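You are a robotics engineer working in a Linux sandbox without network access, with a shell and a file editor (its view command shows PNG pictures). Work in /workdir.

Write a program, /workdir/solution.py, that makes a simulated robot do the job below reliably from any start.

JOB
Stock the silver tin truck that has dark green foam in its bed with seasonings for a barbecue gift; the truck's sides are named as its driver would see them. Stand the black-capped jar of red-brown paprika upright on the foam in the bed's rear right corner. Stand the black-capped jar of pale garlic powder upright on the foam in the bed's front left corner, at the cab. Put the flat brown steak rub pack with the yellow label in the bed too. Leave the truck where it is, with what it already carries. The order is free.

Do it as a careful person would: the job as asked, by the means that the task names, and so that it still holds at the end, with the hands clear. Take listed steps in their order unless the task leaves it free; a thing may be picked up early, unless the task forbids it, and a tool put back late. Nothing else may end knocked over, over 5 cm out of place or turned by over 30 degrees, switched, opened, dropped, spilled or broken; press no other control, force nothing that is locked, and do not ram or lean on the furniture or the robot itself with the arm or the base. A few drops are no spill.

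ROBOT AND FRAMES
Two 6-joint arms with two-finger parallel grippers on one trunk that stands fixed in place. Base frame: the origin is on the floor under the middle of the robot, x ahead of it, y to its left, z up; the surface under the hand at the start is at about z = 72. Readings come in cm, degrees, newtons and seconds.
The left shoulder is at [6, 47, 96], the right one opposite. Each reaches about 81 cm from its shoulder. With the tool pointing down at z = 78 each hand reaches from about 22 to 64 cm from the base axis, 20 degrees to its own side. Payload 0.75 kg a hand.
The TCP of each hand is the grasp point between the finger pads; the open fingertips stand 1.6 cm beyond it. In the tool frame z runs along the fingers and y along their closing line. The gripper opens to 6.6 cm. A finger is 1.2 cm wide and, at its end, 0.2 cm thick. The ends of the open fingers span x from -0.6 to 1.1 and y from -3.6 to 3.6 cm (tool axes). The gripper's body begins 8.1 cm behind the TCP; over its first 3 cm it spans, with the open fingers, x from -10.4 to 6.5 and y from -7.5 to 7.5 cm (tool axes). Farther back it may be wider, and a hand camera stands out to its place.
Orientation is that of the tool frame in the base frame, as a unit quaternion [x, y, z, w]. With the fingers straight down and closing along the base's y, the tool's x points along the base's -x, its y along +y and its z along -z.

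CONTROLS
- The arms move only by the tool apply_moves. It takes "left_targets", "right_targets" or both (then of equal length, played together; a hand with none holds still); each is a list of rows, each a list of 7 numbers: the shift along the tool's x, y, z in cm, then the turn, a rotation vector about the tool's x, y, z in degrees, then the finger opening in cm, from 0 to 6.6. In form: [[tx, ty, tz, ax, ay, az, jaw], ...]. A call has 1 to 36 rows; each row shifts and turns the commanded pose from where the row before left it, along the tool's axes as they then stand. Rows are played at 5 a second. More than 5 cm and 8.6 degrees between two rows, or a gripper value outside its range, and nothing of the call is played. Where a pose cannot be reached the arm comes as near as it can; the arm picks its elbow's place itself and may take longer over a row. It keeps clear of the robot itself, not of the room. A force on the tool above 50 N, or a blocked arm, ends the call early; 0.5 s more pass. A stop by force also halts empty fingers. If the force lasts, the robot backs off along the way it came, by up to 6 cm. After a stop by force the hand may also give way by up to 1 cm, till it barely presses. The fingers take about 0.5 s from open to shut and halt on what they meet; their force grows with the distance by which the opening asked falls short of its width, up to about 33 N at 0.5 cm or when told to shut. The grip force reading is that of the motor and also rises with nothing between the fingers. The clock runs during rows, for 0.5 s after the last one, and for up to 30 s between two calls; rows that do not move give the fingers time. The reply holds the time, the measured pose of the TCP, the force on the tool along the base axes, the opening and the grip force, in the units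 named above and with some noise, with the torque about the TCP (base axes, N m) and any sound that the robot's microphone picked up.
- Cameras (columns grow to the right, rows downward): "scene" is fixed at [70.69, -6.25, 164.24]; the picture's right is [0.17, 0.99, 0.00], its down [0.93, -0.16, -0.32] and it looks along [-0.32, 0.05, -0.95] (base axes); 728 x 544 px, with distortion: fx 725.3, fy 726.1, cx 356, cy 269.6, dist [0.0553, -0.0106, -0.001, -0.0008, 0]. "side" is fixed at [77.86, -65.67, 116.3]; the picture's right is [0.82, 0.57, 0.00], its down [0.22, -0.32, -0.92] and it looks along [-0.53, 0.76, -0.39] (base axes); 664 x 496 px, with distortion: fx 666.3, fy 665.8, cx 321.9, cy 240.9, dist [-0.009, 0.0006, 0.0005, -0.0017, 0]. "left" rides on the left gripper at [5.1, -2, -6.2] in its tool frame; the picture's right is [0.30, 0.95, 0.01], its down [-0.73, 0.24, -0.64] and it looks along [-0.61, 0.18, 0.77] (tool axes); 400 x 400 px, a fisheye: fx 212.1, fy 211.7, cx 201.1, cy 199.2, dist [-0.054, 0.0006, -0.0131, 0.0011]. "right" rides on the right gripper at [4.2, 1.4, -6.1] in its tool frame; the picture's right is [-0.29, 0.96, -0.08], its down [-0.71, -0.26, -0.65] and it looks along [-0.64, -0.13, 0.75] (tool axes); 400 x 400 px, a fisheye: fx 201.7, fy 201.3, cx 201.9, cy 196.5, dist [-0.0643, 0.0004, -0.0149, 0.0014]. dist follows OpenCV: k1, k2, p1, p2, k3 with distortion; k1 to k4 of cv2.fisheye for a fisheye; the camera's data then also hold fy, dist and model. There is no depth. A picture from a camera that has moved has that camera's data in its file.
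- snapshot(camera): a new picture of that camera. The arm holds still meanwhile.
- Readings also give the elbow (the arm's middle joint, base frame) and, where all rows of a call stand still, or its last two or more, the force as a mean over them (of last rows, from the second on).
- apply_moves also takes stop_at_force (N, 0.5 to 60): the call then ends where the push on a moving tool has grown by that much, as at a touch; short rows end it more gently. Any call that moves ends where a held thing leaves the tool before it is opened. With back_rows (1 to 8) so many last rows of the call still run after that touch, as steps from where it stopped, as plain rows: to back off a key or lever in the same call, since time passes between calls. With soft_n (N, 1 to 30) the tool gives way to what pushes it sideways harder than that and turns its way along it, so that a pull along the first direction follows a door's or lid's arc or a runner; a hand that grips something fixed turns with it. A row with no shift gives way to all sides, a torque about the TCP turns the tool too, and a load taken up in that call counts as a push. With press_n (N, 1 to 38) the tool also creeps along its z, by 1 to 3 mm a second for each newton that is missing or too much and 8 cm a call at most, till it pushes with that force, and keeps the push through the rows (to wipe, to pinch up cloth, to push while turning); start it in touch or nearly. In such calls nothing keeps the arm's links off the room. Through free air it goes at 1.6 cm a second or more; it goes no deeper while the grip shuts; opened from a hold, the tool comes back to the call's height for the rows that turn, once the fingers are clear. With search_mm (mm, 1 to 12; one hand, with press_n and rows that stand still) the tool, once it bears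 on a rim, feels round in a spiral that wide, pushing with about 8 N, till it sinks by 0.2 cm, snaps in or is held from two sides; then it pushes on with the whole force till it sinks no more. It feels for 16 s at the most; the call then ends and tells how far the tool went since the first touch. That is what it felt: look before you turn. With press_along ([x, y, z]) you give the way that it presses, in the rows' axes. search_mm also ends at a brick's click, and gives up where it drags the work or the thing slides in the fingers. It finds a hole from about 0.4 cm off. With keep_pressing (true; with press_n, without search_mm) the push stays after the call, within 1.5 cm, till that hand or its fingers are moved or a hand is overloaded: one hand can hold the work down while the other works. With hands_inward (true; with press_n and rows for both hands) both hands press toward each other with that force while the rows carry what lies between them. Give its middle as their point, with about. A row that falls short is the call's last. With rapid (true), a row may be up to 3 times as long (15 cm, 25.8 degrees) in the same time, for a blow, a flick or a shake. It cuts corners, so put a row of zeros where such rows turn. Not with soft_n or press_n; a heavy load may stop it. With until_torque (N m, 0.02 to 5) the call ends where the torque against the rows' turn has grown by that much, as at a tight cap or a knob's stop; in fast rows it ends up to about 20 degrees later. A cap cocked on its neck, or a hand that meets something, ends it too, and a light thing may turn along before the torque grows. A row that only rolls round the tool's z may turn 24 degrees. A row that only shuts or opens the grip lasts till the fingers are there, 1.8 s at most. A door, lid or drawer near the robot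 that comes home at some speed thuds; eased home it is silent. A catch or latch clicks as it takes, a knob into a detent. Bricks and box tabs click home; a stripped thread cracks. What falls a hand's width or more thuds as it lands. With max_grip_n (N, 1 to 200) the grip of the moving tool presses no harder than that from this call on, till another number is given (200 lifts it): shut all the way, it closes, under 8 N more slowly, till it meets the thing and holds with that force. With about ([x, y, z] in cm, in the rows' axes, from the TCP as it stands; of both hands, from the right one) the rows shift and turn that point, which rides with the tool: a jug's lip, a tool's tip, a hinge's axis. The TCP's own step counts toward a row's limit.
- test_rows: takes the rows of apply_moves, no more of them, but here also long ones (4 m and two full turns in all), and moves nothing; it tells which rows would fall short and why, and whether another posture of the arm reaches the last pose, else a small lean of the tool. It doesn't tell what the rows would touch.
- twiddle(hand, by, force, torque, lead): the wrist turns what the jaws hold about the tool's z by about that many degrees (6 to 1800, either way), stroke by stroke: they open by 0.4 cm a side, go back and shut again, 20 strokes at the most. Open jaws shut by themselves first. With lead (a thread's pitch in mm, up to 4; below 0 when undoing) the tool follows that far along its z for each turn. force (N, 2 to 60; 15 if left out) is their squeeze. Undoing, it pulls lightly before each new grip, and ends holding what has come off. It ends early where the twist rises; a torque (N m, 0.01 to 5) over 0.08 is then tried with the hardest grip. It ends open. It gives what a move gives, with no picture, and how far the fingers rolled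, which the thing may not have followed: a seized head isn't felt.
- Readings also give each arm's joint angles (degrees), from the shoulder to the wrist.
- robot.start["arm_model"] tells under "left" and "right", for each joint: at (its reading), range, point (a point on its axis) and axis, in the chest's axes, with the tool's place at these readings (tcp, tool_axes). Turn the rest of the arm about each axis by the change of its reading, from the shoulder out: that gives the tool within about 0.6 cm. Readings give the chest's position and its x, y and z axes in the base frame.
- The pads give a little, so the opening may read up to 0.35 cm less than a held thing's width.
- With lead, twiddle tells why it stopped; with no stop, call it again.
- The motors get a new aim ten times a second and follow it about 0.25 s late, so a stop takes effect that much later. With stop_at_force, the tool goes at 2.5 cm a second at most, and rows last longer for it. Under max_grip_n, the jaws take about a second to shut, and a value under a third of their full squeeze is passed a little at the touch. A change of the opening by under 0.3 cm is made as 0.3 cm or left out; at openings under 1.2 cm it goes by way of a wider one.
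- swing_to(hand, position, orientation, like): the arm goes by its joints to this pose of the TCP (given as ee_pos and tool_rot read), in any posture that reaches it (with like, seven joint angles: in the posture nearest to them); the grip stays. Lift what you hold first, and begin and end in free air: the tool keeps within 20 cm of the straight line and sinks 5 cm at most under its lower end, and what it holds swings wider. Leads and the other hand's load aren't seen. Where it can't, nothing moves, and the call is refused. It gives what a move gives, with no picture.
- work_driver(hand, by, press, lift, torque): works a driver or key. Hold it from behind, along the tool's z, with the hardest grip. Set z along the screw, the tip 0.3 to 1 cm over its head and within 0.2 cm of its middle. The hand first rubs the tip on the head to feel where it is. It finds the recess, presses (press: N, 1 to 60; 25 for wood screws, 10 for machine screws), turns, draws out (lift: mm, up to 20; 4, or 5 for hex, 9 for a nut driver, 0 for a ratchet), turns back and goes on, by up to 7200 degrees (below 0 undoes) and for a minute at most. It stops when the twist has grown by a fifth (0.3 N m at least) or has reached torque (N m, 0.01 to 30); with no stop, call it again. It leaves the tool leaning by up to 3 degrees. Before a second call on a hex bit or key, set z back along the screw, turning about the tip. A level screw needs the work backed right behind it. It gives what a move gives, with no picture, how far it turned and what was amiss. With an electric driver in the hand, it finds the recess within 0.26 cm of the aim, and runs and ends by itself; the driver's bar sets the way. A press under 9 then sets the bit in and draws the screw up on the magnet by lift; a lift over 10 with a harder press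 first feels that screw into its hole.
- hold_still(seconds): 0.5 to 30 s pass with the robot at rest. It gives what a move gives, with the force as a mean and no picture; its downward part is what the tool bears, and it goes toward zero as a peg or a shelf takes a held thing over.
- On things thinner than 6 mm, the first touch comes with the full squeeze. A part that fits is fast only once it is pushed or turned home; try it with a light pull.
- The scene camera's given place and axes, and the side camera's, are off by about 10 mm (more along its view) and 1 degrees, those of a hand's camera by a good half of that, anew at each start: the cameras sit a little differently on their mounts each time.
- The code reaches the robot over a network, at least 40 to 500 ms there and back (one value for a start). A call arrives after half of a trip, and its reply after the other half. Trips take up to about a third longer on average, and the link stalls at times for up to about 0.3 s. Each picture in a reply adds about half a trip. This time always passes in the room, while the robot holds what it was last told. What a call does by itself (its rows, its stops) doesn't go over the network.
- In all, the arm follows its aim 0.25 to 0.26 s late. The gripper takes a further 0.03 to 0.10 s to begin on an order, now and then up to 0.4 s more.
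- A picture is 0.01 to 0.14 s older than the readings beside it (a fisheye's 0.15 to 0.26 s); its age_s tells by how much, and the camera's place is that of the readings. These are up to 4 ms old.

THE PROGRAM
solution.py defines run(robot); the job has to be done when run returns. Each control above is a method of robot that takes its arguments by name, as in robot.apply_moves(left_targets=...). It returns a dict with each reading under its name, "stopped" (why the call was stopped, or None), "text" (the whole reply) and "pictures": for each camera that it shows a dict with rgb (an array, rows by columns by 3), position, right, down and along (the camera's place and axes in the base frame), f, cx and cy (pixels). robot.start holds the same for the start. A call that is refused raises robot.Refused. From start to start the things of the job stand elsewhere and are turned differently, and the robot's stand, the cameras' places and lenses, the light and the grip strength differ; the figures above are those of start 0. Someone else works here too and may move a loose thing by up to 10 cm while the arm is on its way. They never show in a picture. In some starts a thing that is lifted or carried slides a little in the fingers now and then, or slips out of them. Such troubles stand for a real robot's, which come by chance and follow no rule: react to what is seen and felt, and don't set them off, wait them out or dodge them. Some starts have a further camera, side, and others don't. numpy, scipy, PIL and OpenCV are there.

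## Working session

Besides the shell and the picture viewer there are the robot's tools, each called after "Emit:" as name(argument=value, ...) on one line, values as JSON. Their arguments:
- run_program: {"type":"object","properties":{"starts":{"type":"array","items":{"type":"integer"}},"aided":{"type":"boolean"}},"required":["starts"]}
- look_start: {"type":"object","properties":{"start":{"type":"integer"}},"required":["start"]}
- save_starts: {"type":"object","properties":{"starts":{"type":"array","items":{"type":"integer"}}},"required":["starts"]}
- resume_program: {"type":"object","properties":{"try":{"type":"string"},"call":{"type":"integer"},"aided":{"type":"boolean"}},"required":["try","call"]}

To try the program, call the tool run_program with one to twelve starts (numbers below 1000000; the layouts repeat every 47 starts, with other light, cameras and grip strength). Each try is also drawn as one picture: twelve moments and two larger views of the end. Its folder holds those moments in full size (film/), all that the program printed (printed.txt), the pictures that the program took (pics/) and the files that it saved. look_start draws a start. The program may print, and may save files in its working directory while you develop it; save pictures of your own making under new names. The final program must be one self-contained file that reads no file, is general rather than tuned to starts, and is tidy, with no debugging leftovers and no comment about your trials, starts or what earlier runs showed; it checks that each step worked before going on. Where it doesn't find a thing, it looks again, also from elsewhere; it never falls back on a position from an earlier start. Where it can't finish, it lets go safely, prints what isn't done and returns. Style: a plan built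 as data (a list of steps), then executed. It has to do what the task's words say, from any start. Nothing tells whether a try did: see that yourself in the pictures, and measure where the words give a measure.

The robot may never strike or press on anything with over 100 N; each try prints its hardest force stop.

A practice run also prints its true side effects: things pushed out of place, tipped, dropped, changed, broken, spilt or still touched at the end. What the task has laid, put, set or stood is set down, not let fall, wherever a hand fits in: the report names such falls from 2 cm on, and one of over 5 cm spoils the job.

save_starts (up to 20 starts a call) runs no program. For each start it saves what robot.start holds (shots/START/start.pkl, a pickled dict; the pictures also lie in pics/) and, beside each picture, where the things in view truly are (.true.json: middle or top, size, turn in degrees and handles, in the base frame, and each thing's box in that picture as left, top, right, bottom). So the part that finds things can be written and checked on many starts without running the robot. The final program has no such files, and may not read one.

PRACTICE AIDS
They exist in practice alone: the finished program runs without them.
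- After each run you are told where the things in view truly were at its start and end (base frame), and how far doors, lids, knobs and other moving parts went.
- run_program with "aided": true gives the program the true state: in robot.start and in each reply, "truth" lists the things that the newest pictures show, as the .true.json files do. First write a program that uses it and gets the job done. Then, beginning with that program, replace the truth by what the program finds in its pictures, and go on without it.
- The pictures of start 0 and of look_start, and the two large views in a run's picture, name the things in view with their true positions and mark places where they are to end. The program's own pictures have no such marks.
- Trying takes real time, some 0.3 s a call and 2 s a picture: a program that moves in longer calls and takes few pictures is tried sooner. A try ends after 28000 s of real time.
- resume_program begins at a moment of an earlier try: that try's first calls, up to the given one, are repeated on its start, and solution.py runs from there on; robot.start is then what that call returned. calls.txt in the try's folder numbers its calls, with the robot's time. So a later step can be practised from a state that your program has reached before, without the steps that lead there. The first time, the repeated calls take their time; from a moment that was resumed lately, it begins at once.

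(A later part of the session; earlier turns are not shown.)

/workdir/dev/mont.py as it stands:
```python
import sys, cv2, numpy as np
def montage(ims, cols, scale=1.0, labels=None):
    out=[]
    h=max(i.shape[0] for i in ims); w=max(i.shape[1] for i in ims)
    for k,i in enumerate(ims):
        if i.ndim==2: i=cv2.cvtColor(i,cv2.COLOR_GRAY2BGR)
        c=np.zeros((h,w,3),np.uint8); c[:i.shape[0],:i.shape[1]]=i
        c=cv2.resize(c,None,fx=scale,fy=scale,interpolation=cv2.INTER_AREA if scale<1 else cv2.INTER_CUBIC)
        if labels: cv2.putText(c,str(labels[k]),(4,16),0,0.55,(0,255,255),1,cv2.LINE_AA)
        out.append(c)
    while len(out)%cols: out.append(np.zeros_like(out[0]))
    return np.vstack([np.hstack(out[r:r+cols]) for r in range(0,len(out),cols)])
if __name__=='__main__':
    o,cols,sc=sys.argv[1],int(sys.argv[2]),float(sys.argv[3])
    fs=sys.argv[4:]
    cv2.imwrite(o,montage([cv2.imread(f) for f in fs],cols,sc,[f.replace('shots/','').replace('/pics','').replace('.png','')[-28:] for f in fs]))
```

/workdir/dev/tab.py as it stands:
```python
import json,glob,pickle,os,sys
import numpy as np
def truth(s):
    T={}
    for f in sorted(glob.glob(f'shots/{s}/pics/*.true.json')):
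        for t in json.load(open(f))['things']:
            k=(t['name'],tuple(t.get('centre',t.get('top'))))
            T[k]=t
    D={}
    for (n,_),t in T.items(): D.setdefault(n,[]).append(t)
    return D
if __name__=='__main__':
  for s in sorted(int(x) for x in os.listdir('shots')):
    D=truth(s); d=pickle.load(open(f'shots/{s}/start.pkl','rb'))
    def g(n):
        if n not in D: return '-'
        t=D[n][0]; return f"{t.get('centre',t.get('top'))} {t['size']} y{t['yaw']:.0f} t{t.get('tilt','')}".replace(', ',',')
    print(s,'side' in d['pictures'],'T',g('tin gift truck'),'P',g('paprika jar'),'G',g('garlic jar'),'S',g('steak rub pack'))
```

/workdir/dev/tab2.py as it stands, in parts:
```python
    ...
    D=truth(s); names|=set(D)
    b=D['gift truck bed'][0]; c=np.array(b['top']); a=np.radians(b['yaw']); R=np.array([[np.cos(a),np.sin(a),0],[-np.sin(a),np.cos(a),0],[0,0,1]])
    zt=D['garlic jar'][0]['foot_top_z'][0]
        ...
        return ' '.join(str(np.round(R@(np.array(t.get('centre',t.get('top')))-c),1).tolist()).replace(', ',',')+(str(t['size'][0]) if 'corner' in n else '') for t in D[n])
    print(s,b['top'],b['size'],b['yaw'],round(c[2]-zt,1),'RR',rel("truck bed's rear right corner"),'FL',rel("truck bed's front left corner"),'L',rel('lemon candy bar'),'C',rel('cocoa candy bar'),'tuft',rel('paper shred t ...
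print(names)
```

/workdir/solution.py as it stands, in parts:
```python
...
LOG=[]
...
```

```bash
cd /workdir; ls runs runs/003_start1 runs/003_start1/film; ls runs/003_start1/pics | head -20;  ls runs/003_start1/pics | wc -l; cut -c1-260 runs/003_start1/printed.txt | grep -v '^snap left\|^snap right' | head -90; head -8 runs/003_start1/calls.txt; du -sh runs/003_start1; df -h .
```

```text
runs:
003_start1

runs/003_start1:
calls.txt
film
film.png
log.pkl
pics
printed.txt
solution.py

runs/003_start1/film:
00_0s.png
01_5s.png
02_10s.png
03_16s.png
04_23s.png
05_29s.png
06_36s.png
07_41s.png
08_47s.png
09_52s.png
10_58s.png
11_62s.png
000_left.json
000_left.png
000_right.json
000_right.png
000_scene.json
000_scene.png
000_side.json
000_side.png
003_scene.json
003_scene.png
004_side.json
004_side.png
006_left.json
006_left.png
008_left.json
008_left.png
011_left.json
011_left.png
013_left.json
013_left.png
64
left [ 32  42 104] err [ 0.19 -0.06 -0.21] [-0.5  0.3  0.1] F [12.6, -3.7, 3.3] J [10.5, -17.1, 0.0, 112.2, 0.6, 85.2, 10.6] None [] t 2.8 2.0
time_s: 2.8
left_ee_pos: [32.19, 41.94, 103.79]
left_tool_rot: [-0.001, 1.0, -0.004, -0.003]
left_contact_force: [12.6, -3.7, 3.3]
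left_ft_torque: [0.01, -0.44, 0.01]
left_opening: 6.6
left_gripper_force: 0.0
left_joint angles: [10.5, -17.1, 0.0, 112.2, 0.6, 85.2, 10.6]
left_elbow: [2.9, 47.59, 126.41]
right_ee_pos: [35.4, -22.35, 102.23]
right_tool_rot: [0.0, 1.0, -0.003, -0.003]
right_contact_force: [6.5, 5.1, 5.1]
right_ft_torque: [-0.22, 0.27, -0.04]
right_opening: 6.6
right_gripper_force: 0.1
right_joint angles: [40.0, 5.3, 0.0, 90.6, 0.0, 84.6, 39.9]
right_elbow: [12.69, -41.39, 125.3]
left joints allow a turn about the tool's z of: [180.0, -160.0]
chest position: [-0.01, 0.01, 95.99]
chest axes: [[1.0, 0.0, 0.0], [0.0, 1.0, 0.0], [0.0, 0.0, 1.0]]
dict_keys(['stopped', 'text', 'time_s', 'left_ee_pos', 'left_tool_rot', 'left_contact_force', 'left_ft_torque', 'left_opening', 'left_gripper_force', 'left_joint angles', 'left_elbow', 'right_ee_pos', 'right_tool_rot', 'right_contact_force', 'right_ft_torque',
right [ 32 -42 104] err [ 0.3   0.25 -0.25] [0.3 0.3 0.2] F [13.0, 3.8, 3.8] J [11.0, -16.8, 0.0, 112.0, 0.4, 85.1, 10.7] None [] t 4.8 1.5
snap scene None 0.7
taken
dict_keys(['stopped', 'text', 'taken', 'truth', 'pictures'])
snap side None 0.6
left [51.1  2.5 97.3] err [-3.33  6.79  1.79] [-0.7 -0.3 -0.1] F [-6.6, 4.7, 0.4] J [42.0, 55.3, 0.0, 13.4, 0.3, 110.6, 41.9] None [] t 8.4 2.6
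left [51.1  2.5 90.3] err [-3.64  6.89 -0.56] [ 1.3  1.7 -0.2] F [26.3, -23.9, 1.8] J [42.1, 49.7, 0.0, 42.5, 0.3, 89.9, 41.8] None [] t 9.8 1.0
left [56.1  2.5 88.3] err [-4.49  6.74  2.45] [-1. -1.  0.] F [-1.6, 0.3, 3.2] J [39.6, 62.6, 0.0, 15.4, 0.1, 100.6, 39.6] None [] t 11.1 0.9
left [56.1 -2.5 88.3] err [-4.62 11.82  1.99] [-0.5 -0.5  0. ] F [-9.3, 7.6, 0.8] J [39.6, 63.0, 0.0, 15.6, 0.1, 100.8, 39.6] None [] t 12.1 0.6
left [54.1 -0.5 88.3] err [-4.91 11.87 -0.21] [0.9 1.5 0.1] F [26.5, -21.0, 0.0] J [39.4, 49.6, 0.0, 45.8, 0.2, 86.3, -5.5] None [] t 14.2 1.6
left [54.1 -0.5 88.3] err [-4.89 12.   -0.22] [1.  1.5 0.5] F [12.6, -9.7, -4.2] J [39.4, 49.5, 0.0, 46.0, 0.1, 86.2, -50.2] None [] t 16.4 1.4
left [51.1  7.5 88.3] err [-4.77 11.75  0.32] [ 0.6  1.2 -0. ] F [19.1, -12.2, -0.8] J [34.4, 32.1, 0.0, 76.6, 0.2, 72.5, -55.7] None [] t 17.7 1.0
left [60.1  2.5 88.3] err [-4.97 11.7   1.88] [-0.5 -0.3 -1.1] F [-8.7, 5.3, 0.6] J [33.6, 63.9, 0.0, 14.0, 0.3, 101.6, 32.4] None [] t 21.1 2.6
left [43.1  2.5 87.3] err [-4.77 12.23  0.53] [ 0.6  0.8 -0.7] F [13.8, -13.4, -1.5] J [44.9, 26.5, 0.0, 87.9, 0.2, 66.6, 44.1] None [] t 23.4 1.6
left [40.2 28.9 93.2] err [-4.45 11.95  0.99] [-0.6  0.2 -0.6] F [14.5, -3.0, -1.4] J [11.3, -5.6, 0.0, 119.7, 0.7, 66.0, 10.3] None [] t 26.1 1.9
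left [40.2 28.9 86.2] err [-4.35 12.04  1.94] [-0.9 -0.9 -0.5] F [1.3, 0.5, 6.3] J [11.0, 0.1, 0.0, 126.4, 0.9, 52.5, 10.1] None [] t 27.4 1.0
left [34.2 28.9 83.2] err [-4.54 12.19  1.18] [-0.6  0.5 -0.7] F [12.9, -2.1, -3.3] J [13.5, -3.6, 0.0, 140.6, 1.0, 43.3, 12.1] None [] t 28.8 1.0
left [40.2 28.9 83.2] err [-4.9  11.93  1.53] [-0.8 -0.6 -0.6] F [-11.5, 1.3, 0.6] J [11.4, 4.0, 0.0, 129.9, 1.0, 45.4, 10.1] None [] t 30.0 0.9
left [ 32  42 104] err [-4.71 12.34  0.45] [-1.4  0.7 -0.6] F [2.6, 0.5, -8.8] J [-20.0, -24.5, 0.0, 117.1, 1.1, 88.6, -20.7] None [] t 32.5 1.8
right [51.1  2.5 97.3] err [ -4.46 -10.99   2.26] [ 0.3 -0.5 -0.1] F [-6.7, -7.4, -1.1] J [43.4, 54.2, 0.0, 14.8, 0.1, 110.6, 43.6] None [] t 36.0 2.6
right [51.1  2.5 90.3] err [ -4.69 -11.07  -0.23] [-1.4  1.6 -0.2] F [26.5, 23.8, 1.1] J [43.5, 48.9, 0.0, 43.3, 0.1, 89.9, 43.7] None [] t 37.5 1.0
right [51.1  7.5 88.3] err [ -4.57 -11.77   2.31] [ 0.3 -0.2 -0.1] F [-7.4, -9.1, 0.3] J [46.5, 63.3, 0.0, 14.4, 0.1, 102.0, 46.6] None [] t 38.8 0.8
right [51.1  7.5 88.3] err [ -4.6  -11.78   0.79] [-0.7  0.5 -0.6] F [5.1, 4.7, -2.5] J [46.6, 65.0, 0.0, 13.9, -0.1, 101.9, 2.1] None [] t 40.9 1.5
right [51.1  7.5 88.3] err [ -4.63 -11.77   1.87] [-0.2  0.  -0.3] F [1.9, 0.7, 2.1] J [46.6, 64.0, 0.0, 13.7, -0.1, 102.4, -43.2] None [] t 43.2 1.7
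right [ 38.9 -26.3  92.9] err [ -4.53 -11.34   1.46] [0.3 0.6 0.7] F [13.5, 4.7, -1.2] J [17.9, -6.4, 0.0, 120.2, 0.6, 66.6, 16.9] None [] t 46.7 2.5
right [ 38.9 -26.3  85.9] err [ -4.62 -11.44   2.49] [ 0.7 -1.   0.1] F [1.0, 2.1, 6.5] J [17.9, -1.4, 0.0, 127.7, 0.5, 52.6, 17.4] None [] t 48.1 0.9
right [ 38.9 -26.3  82.9] err [ -4.5  -11.42   2.48] [ 0.7 -1.   0. ] F [1.5, 0.9, 5.8] J [17.9, 2.8, 0.0, 129.8, 0.5, 46.3, 17.4] None [] t 49.0 0.6
right [ 38.9 -26.3  82.9] err [ -4.62 -11.49   2.23] [ 0.7 -0.6 -0.2] F [-5.4, 0.1, 2.8] J [17.8, 3.1, 0.0, 130.0, 0.6, 46.0, -72.6] None [] t 52.4 2.2
right [ 30.6 -25.   93.2] err [ -4.71 -11.67   1.52] [0.1 0.3 0.1] F [7.1, 1.8, -4.8] J [27.1, -21.0, 0.0, 133.5, 0.4, 67.9, 26.8] None [] t 55.8 2.3
right [ 30.6 -25.   86.2] err [ -4.5  -11.5    2.45] [ 0.8 -0.9  0. ] F [1.2, 0.3, 7.1] J [27.4, -14.6, 0.0, 141.3, 0.4, 52.2, 27.1] None [] t 57.1 0.9
right [ 30.6 -25.   83.2] err [ -4.43 -11.44   2.49] [ 0.8 -1.   0. ] F [1.4, 0.4, 7.6] J [27.4, -9.7, 0.0, 143.9, 0.4, 44.6, 27.1] None [] t 58.1 0.6
right [ 30.6 -25.   83.2] err [ -4.5  -11.43   2.23] [ 0.8 -0.8 -0.5] F [-0.9, -0.2, 3.4] J [27.5, -9.2, 0.0, 144.1, 0.4, 44.0, -62.5] None [] t 61.5 2.2
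{'stopped': None, 'text': 'right hand would fall short: row 2 (row 2: joint 2 at its end (1 is at the shoulder); short by 33.9 cm and 0.0 degrees; no clear posture reaches the last pose from here)', 'right hand would fall short': 'row 2 (row 2: joint 2 at its 
1 2.8 s apply_moves
2 4.8 s apply_moves
3 4.9 s snapshot
4 5.1 s snapshot
5 8.4 s apply_moves
6 8.5 s snapshot
7 9.8 s apply_moves
8 9.9 s snapshot
29M	runs/003_start1
Filesystem      Size  Used Avail Use% Mounted on
/dev/vda        252G  1.6G   80G   2% /
```

```bash
cd /workdir; python3 - <<'E'
import sys; sys.path.insert(0,'dev')
from tab import *
np.set_printoptions(precision=1,suppress=True,linewidth=200)
for s in range(34):
    D=truth(s)
    b=D['gift truck bed'][0]; c=np.array(b['top']); a=np.radians(b['yaw']); R=np.array([[np.cos(a),np.sin(a),0],[-np.sin(a),np.cos(a),0],[0,0,1]])
    L=np.array([6,47]);Rr=np.array([6,-47])
    def d(n):
        t=D[n][0];p=np.array(t.get('centre',t.get('top')))[:2]; return '%3.0f/%3.0f'%(np.linalg.norm(p-L),np.linalg.norm(p-Rr))
    o=''
    for t in D['paper shred tuft']:
        p=R@(np.array(t['centre'])-c)
        if abs(p[0]-2.8)<1 and p[2]<1.2: o=str(np.round((np.array(t['corners'])-c)@R.T,1).tolist()).replace(', ',',')+' %.1f'%(t['top_z']-c[2])
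    print('%2d'%s,'P',d('paprika jar'),'->',d("truck bed's rear right corner"),' G',d('garlic jar'),'->',d("truck bed's front left corner"),' S',d('steak rub pack'),'->',d('gift truck bed'),o)
E
cd runs/003_start1/pics; python3 ../../../dev/mont.py /workdir/view/m1.png 4 1.2 $(ls 0*_left.png | sed -n '2,9p') $(ls 0*_right.png | sed -n '2,5p')
```

```text
 0 P  85/ 47 ->  67/ 70  G  45/ 80 ->  77/ 66  S  60/ 45 ->  72/ 68 
 1 P  80/ 39 ->  58/ 70  G  39/ 83 ->  69/ 64  S  76/ 33 ->  63/ 67 [[0.4,3.6,0.2],[0.4,2.7,0.8],[5.4,3.4,0.7],[5.4,3.4,0.7]] 1.4
 2 P  80/ 49 ->  57/ 73  G  46/ 79 ->  68/ 68  S  55/ 62 ->  62/ 71 [[5.3,3.3,0.7],[0.4,3.5,0.3],[0.5,2.5,0.8],[5.3,3.3,0.7]] 1.3
 3 P  81/ 47 ->  55/ 69  G  43/ 74 ->  66/ 64  S  70/ 41 ->  60/ 66 
 4 P  76/ 41 ->  48/ 70  G  36/ 82 ->  60/ 67  S  70/ 32 ->  54/ 68 [[5.3,3.2,0.7],[0.5,3.4,0.4],[0.4,2.5,0.8],[5.3,3.2,0.7]] 1.4
 5 P  82/ 43 ->  61/ 69  G  44/ 72 ->  72/ 64  S  74/ 43 ->  66/ 66 [[4.9,4.1,0.9],[0.5,3.8,0.8],[0.4,2.8,0.3],[5.4,3.7,0.8]] 1.4
 6 P  78/ 47 ->  49/ 75  G  36/ 81 ->  61/ 70  S  72/ 41 ->  55/ 72 
 7 P  71/ 44 ->  49/ 69  G  25/ 86 ->  61/ 64  S  69/ 37 ->  55/ 66 
 8 P  81/ 48 ->  51/ 70  G  42/ 79 ->  63/ 65  S  66/ 34 ->  57/ 68 
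 9 P  74/ 52 ->  54/ 74  G  36/ 93 ->  65/ 69  S  64/ 42 ->  60/ 71 
10 P  71/ 50 ->  51/ 75  G  32/ 84 ->  62/ 70  S  65/ 44 ->  56/ 72 [[5.5,3.6,0.7],[0.4,3.8,0.2],[0.4,2.9,0.8],[5.5,3.6,0.7]] 1.4
11 P  81/ 46 ->  53/ 76  G  38/ 79 ->  65/ 74  S  69/ 48 ->  59/ 75 
12 P  71/ 55 ->  47/ 81  G  34/ 85 ->  59/ 78  S  58/ 51 ->  53/ 79 
13 P  81/ 42 ->  57/ 76  G  39/ 79 ->  66/ 68  S  66/ 37 ->  61/ 72 
14 P  75/ 48 ->  58/ 76  G  35/ 81 ->  68/ 71  S  59/ 51 ->  63/ 74 
15 P  73/ 48 ->  50/ 75  G  34/ 88 ->  61/ 69  S  68/ 45 ->  55/ 72 
16 P  80/ 45 ->  57/ 71  G  41/ 77 ->  68/ 65  S  77/ 42 ->  62/ 68 
17 P  83/ 40 ->  59/ 69  G  40/ 77 ->  70/ 64  S  63/ 40 ->  64/ 66 
18 P  79/ 54 ->  48/ 74  G  42/ 82 ->  60/ 73  S  47/ 63 ->  54/ 73 
19 P  81/ 43 ->  62/ 67  G  42/ 83 ->  73/ 62  S  78/ 34 ->  68/ 64 [[5.4,3.4,0.7],[0.4,3.6,0.2],[0.4,2.7,0.8],[5.4,3.4,0.7]] 1.4
20 P  85/ 49 ->  61/ 65  G  48/ 71 ->  72/ 62  S  72/ 36 ->  66/ 63 
21 P  75/ 42 ->  53/ 69  G  36/ 80 ->  64/ 63  S  63/ 48 ->  58/ 66 
22 P  87/ 42 ->  58/ 67  G  50/ 72 ->  69/ 61  S  77/ 40 ->  64/ 64 [[5.3,3.3,0.7],[0.3,3.5,0.4],[0.4,2.6,0.8],[5.3,3.3,0.7]] 1.4
23 P  71/ 46 ->  51/ 71  G  30/ 90 ->  62/ 64  S  64/ 42 ->  56/ 67 
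24 P  73/ 44 ->  53/ 69  G  32/ 84 ->  64/ 64  S  67/ 34 ->  58/ 66 
25 P  78/ 45 ->  58/ 70  G  43/ 78 ->  69/ 64  S  73/ 38 ->  63/ 66 [[5.1,4.3,0.9],[0.4,4.0,0.8],[0.4,3.0,0.3],[5.5,3.8,0.8]] 1.4
26 P  86/ 42 ->  65/ 66  G  54/ 73 ->  76/ 61  S  78/ 40 ->  70/ 64 [[5.1,4.4,0.9],[0.4,4.0,0.8],[0.4,3.0,0.3],[5.5,3.8,0.7]] 1.4
27 P  67/ 49 ->  49/ 77  G  23/ 94 ->  60/ 72  S  65/ 40 ->  54/ 74 
28 P  84/ 39 ->  62/ 64  G  40/ 80 ->  73/ 59  S  64/ 36 ->  67/ 62 
29 P  81/ 42 ->  71/ 67  G  39/ 84 ->  82/ 63  S  69/ 54 ->  76/ 65 
30 P  68/ 47 ->  47/ 80  G  26/ 87 ->  56/ 72  S  54/ 48 ->  51/ 76 
31 P  81/ 49 ->  56/ 68  G  46/ 75 ->  67/ 63  S  55/ 57 ->  61/ 65 [[4.9,4.2,0.9],[0.5,3.7,0.8],[0.5,2.7,0.3],[5.4,3.7,0.7]] 1.4
32 P  84/ 44 ->  55/ 67  G  40/ 82 ->  67/ 66  S  67/ 44 ->  61/ 67 
33 P  72/ 56 ->  54/ 77  G  39/ 80 ->  65/ 72  S  74/ 49 ->  59/ 74 
```

View /workdir/view/m1.png

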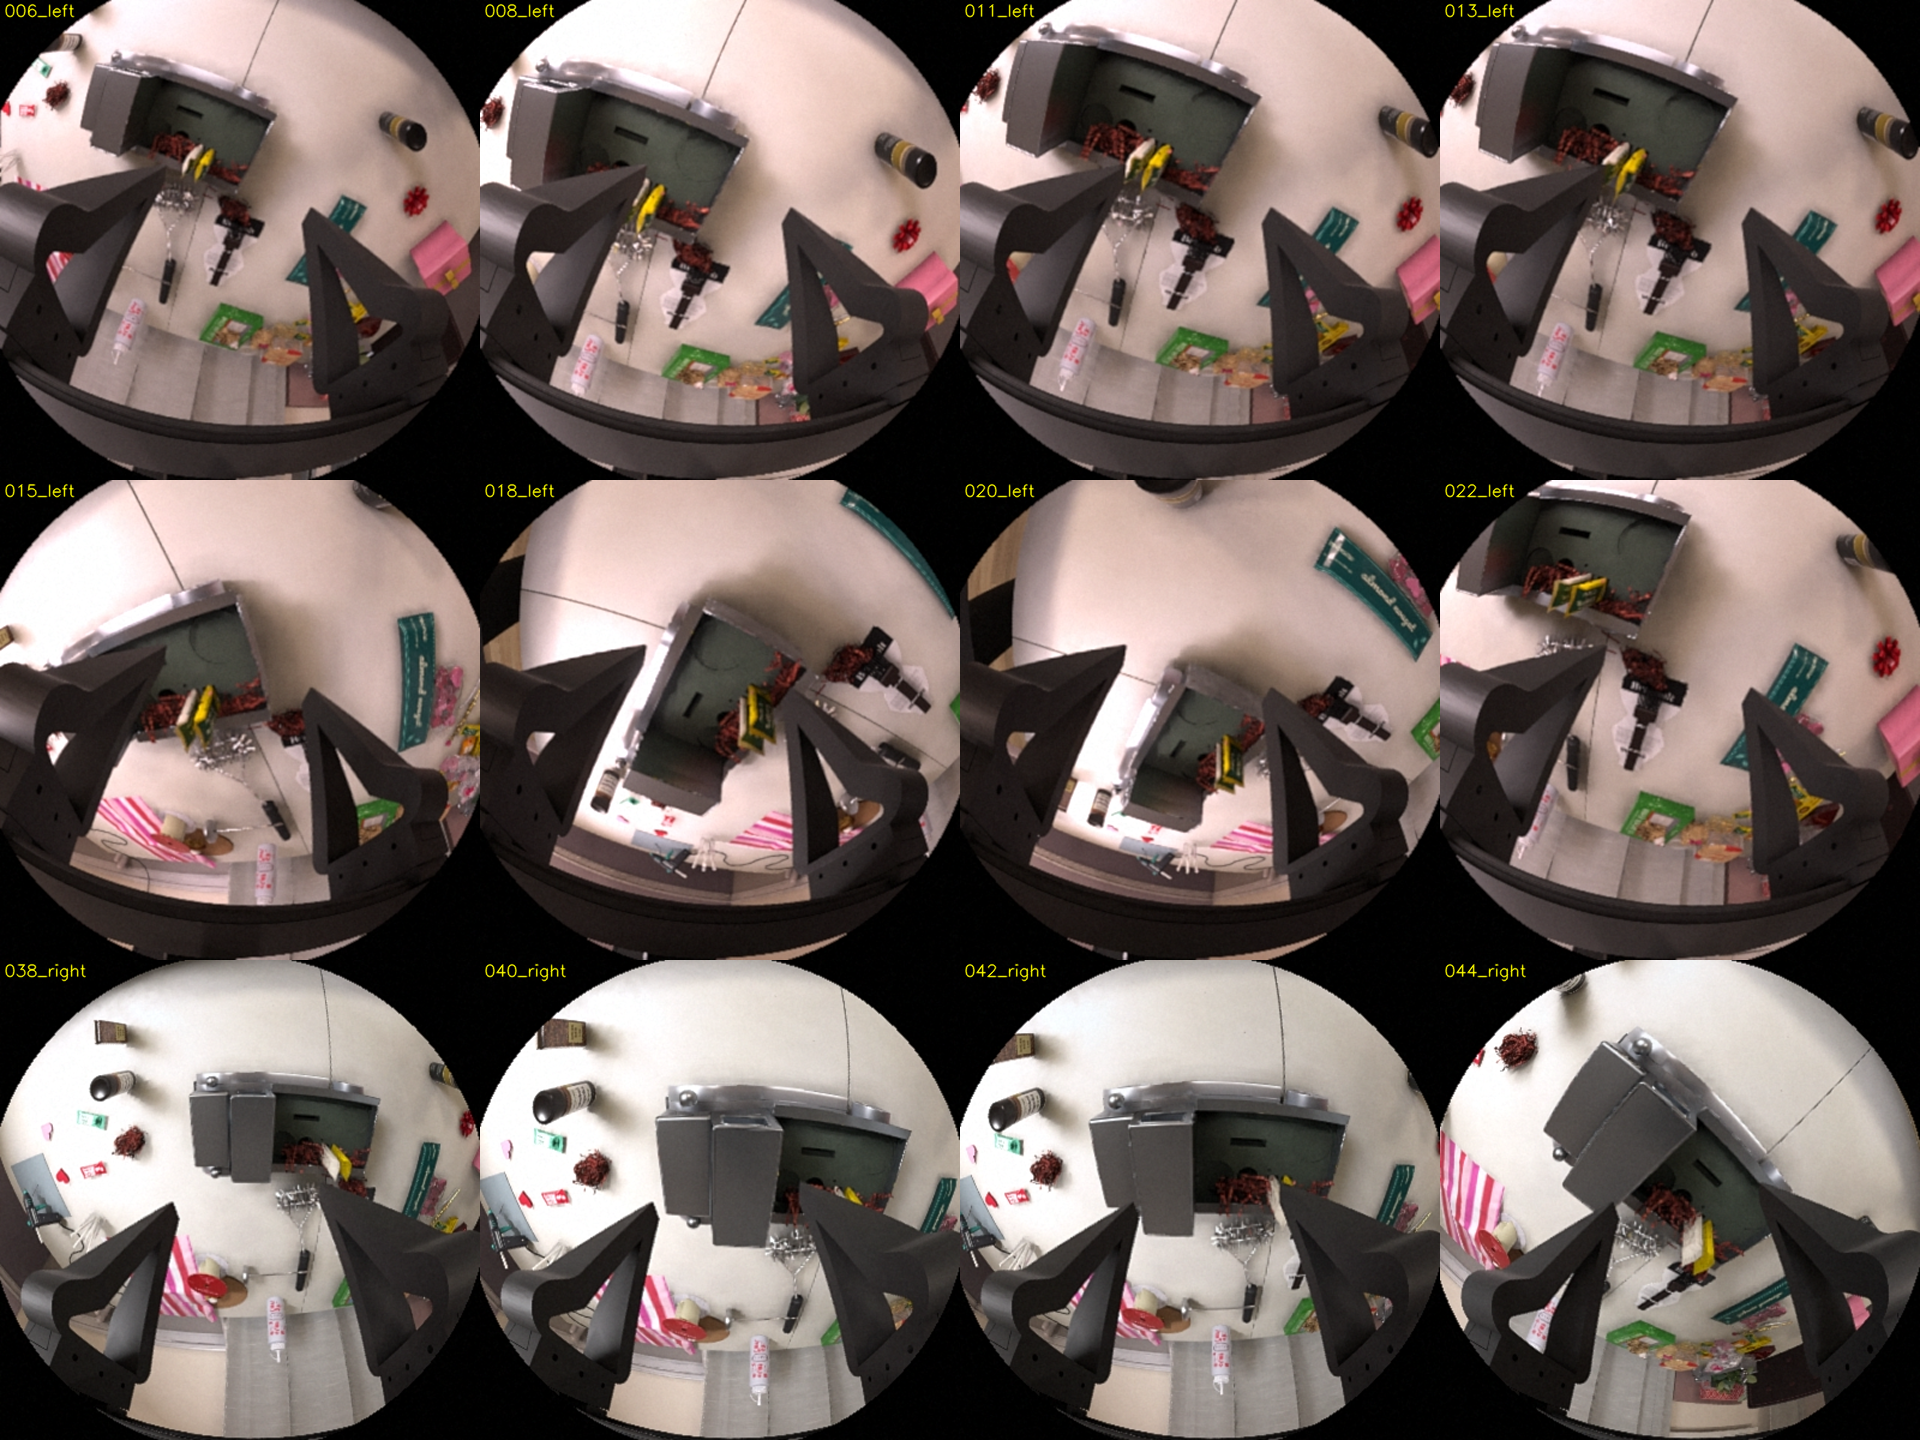

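```bash
cd /workdir; cat > dev/base0.py <<'E'
import numpy as np, pickle, time
from scipy.spatial.transform import Rotation as Ro
def rot(v): return Ro.from_rotvec(v).as_matrix()
def about(axis,deg): return Ro.from_euler(axis,deg,degrees=True).as_matrix()
def tool(az,tilt,roll=0): return about('z',az)@about('y',-tilt)@np.diag([-1.,1,-1])@about('z',roll)
class Chain:
    def __init__(s,m,chest):
        k=[i for i,a in enumerate(m['axis']) if np.linalg.norm(a)>.5]; s.k=k
        s.at=np.array(m['at'])[k]; s.pt=np.array(m['point'])[k]+chest; s.ax=np.array(m['axis'])[k]; s.ax/=np.linalg.norm(s.ax,axis=1)[:,None]
        s.tcp=np.array(m['tcp'])+chest; s.R=Ro.from_matrix(np.array(m['tool_axes']).T).as_matrix(); s.range=np.array(m['range'])[k]
    def fk(s,q,jac=False):
        R=np.eye(3);t=np.zeros(3);A=[];P=[]
        for i in range(6):
            A.append(R@s.ax[i]);P.append(R@s.pt[i]+t)
            Q=rot(s.ax[i]*np.radians(q[i]-s.at[i])); t=t+R@(s.pt[i]-Q@s.pt[i]); R=R@Q
        p=R@s.tcp+t; R=R@s.R
        if jac: return p,R,np.vstack([np.cross(A,p-np.array(P)).T,np.array(A).T])
        return p,R
    def ik(s,p,R,q):
        q=np.array(q,float)
        for _ in range(40):
            a,B,J=s.fk(q,True); e=np.r_[p-a,20*Ro.from_matrix(R@B.T).as_rotvec()]; J[3:]*=20
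            if np.linalg.norm(e)<1e-4: break
            d=np.degrees(np.linalg.solve(J.T@J+.3*np.eye(6),J.T@e)); q+=d*min(1,20/np.abs(d).max())
        return q
class Rig:
    def __init__(s,robot):
        s.robot=robot;s.r=robot.start;s.LOG=[dict(kind='start',r=robot.start)]
        s.ch={h:Chain(robot.start['arm_model'][h],np.array([0,0,96.])) for h in('left','right')}
        s.cmd={h:s.pose(h) for h in s.ch}; s.jaw={h:6.6 for h in s.ch}; s.T={}
        s.truth(robot.start)
    def truth(s,r):
        for t in r.get('truth',[]): s.T[t['name']]=t
    def pose(s,h): return np.array(s.r[h+'_ee_pos']),Ro.from_quat(s.r[h+'_tool_rot']).as_matrix()
    def q(s,h): return np.array(s.r[h+'_joint angles'])[s.ch[h].k]
    def radial(s,h,p): d=np.array(p)[:2]-s.ch[h].pt[1][:2]; return np.degrees(np.arctan2(d[1],d[0]))
    def reach(s,h,p,R): return np.linalg.norm(np.array(p)-20*R[:,2]-s.ch[h].pt[1])
    def go(s,h,p=None,R=None,jaw=None,step=3,hold=0,quiet=False,**kw):
        p0,R0=s.cmd[h]; p=p0 if p is None else np.array(p,float); R=R0 if R is None else R
        if s.reach(h,p,R)>59.6: print('skip',h,p,s.reach(h,p,R)); return None
        if jaw is not None: s.jaw[h]=jaw
        rv=Ro.from_matrix(R0.T@R).as_rotvec()
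        n=int(min(36-hold,max(1,np.ceil(np.linalg.norm(p-p0)/step),np.ceil(np.degrees(np.linalg.norm(rv))/7))))
        rows=[[float(x) for x in [*((R0@rot(rv*i/n)).T@(p-p0)/n),*np.degrees(rv/n),s.jaw[h]]] for i in range(n)]+[[0]*6+[s.jaw[h]]]*hold
        s.cmd[h]=(p,R); r=s.r=s.robot.apply_moves(**{h+'_targets':rows},**kw); s.truth(r)
        a,A=s.pose(h); qc=s.ch[h].ik(p,R,s.q(h))
        if not quiet: print(h[0],np.round(p,1),'e',np.round(a-p,2),'q',s.q(h),'dq',np.round(s.q(h)-qc,2),'F',r[h+'_contact_force'],r[h+'_opening'],r['stopped'] or '')
        s.LOG.append(dict(kind='go',r=r,h=h,cmd=(p,R),qc=qc,q=s.q(h)))
        return r
    def snap(s,c,tag=''):
        r=s.robot.snapshot(camera=c); s.truth(r); s.LOG.append(dict(kind='snap',r=r,cam=c,tag=tag,last=s.r)); return r
    def save(s): pickle.dump(s.LOG,open('log.pkl','wb'))
np.set_printoptions(suppress=True,linewidth=200)
E
cat dev/base0.py > solution.py; cat >> solution.py <<'E'
def run(robot):
    g=Rig(robot)
    for h,sg in(('left',1),('right',-1)):
        g.go(h,[32,42*sg,104],tool(0,0))
    g.snap('scene','clear'); g.snap('side','clear')
    b=np.array(g.T['gift truck bed']['top'])
    for h,sg in(('left',1),('right',-1)):
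        g.go(h,[36,30*sg,92],tool(-60*sg,-15))
        for j in(6.6,4,1.5,0):
            g.go(h,jaw=j,hold=2); g.snap(h,'fing')
        g.go(h,jaw=6.6)
        az=g.radial(h,b); u=about('z',az)[:,0]
        for back,up,daz,tilt,roll in [(12,16,0,0,0),(8,13,0,15,0),(3,14,0,30,0),(3,19,0,30,0),(0,14,0,45,0),(5,14,30,35,0),(5,14,-30,35,0),(8,14,0,15,60*sg),(3,16,0,35,160*sg),(3,23,0,35,160*sg),(-3,17,0,55,160*sg),(3,16,0,35,90*sg),(12,16,0,0,0)]:
            if g.go(h,b-back*u+[0,0,up],tool(az+daz,tilt,roll)): g.snap(h,'truck')
        for n in (['garlic jar'] if sg>0 else ['paprika jar','steak rub pack']):
            c=np.array(g.T[n]['centre']); az=g.radial(h,c); u=about('z',az)[:,0]
            for back,up,tilt in[(0,16,0),(0,9,0),(3,10,30),(1,8,30),(0,16,0)]:
                if g.go(h,c-back*u+[0,0,up],tool(az,tilt)): g.snap(h,n)
        az=g.radial(h,b); u=about('z',az)[:,0]; v=about('z',az)[:,1]
        p=b-5*u+[0,0,15]; g.go(h,p,tool(az,35))
        if sg>0:
          for d in(np.array([0,0,1.]),u,v):
            for k in [1]*6+[-1]*10+[1]*4:
                p=p+k*.35*d; g.go(h,p)
          g.go(h,hold=10)
        g.go(h,[32,42*sg,104],tool(0,0))
    g.save()
E
```

```text
(no output)
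```

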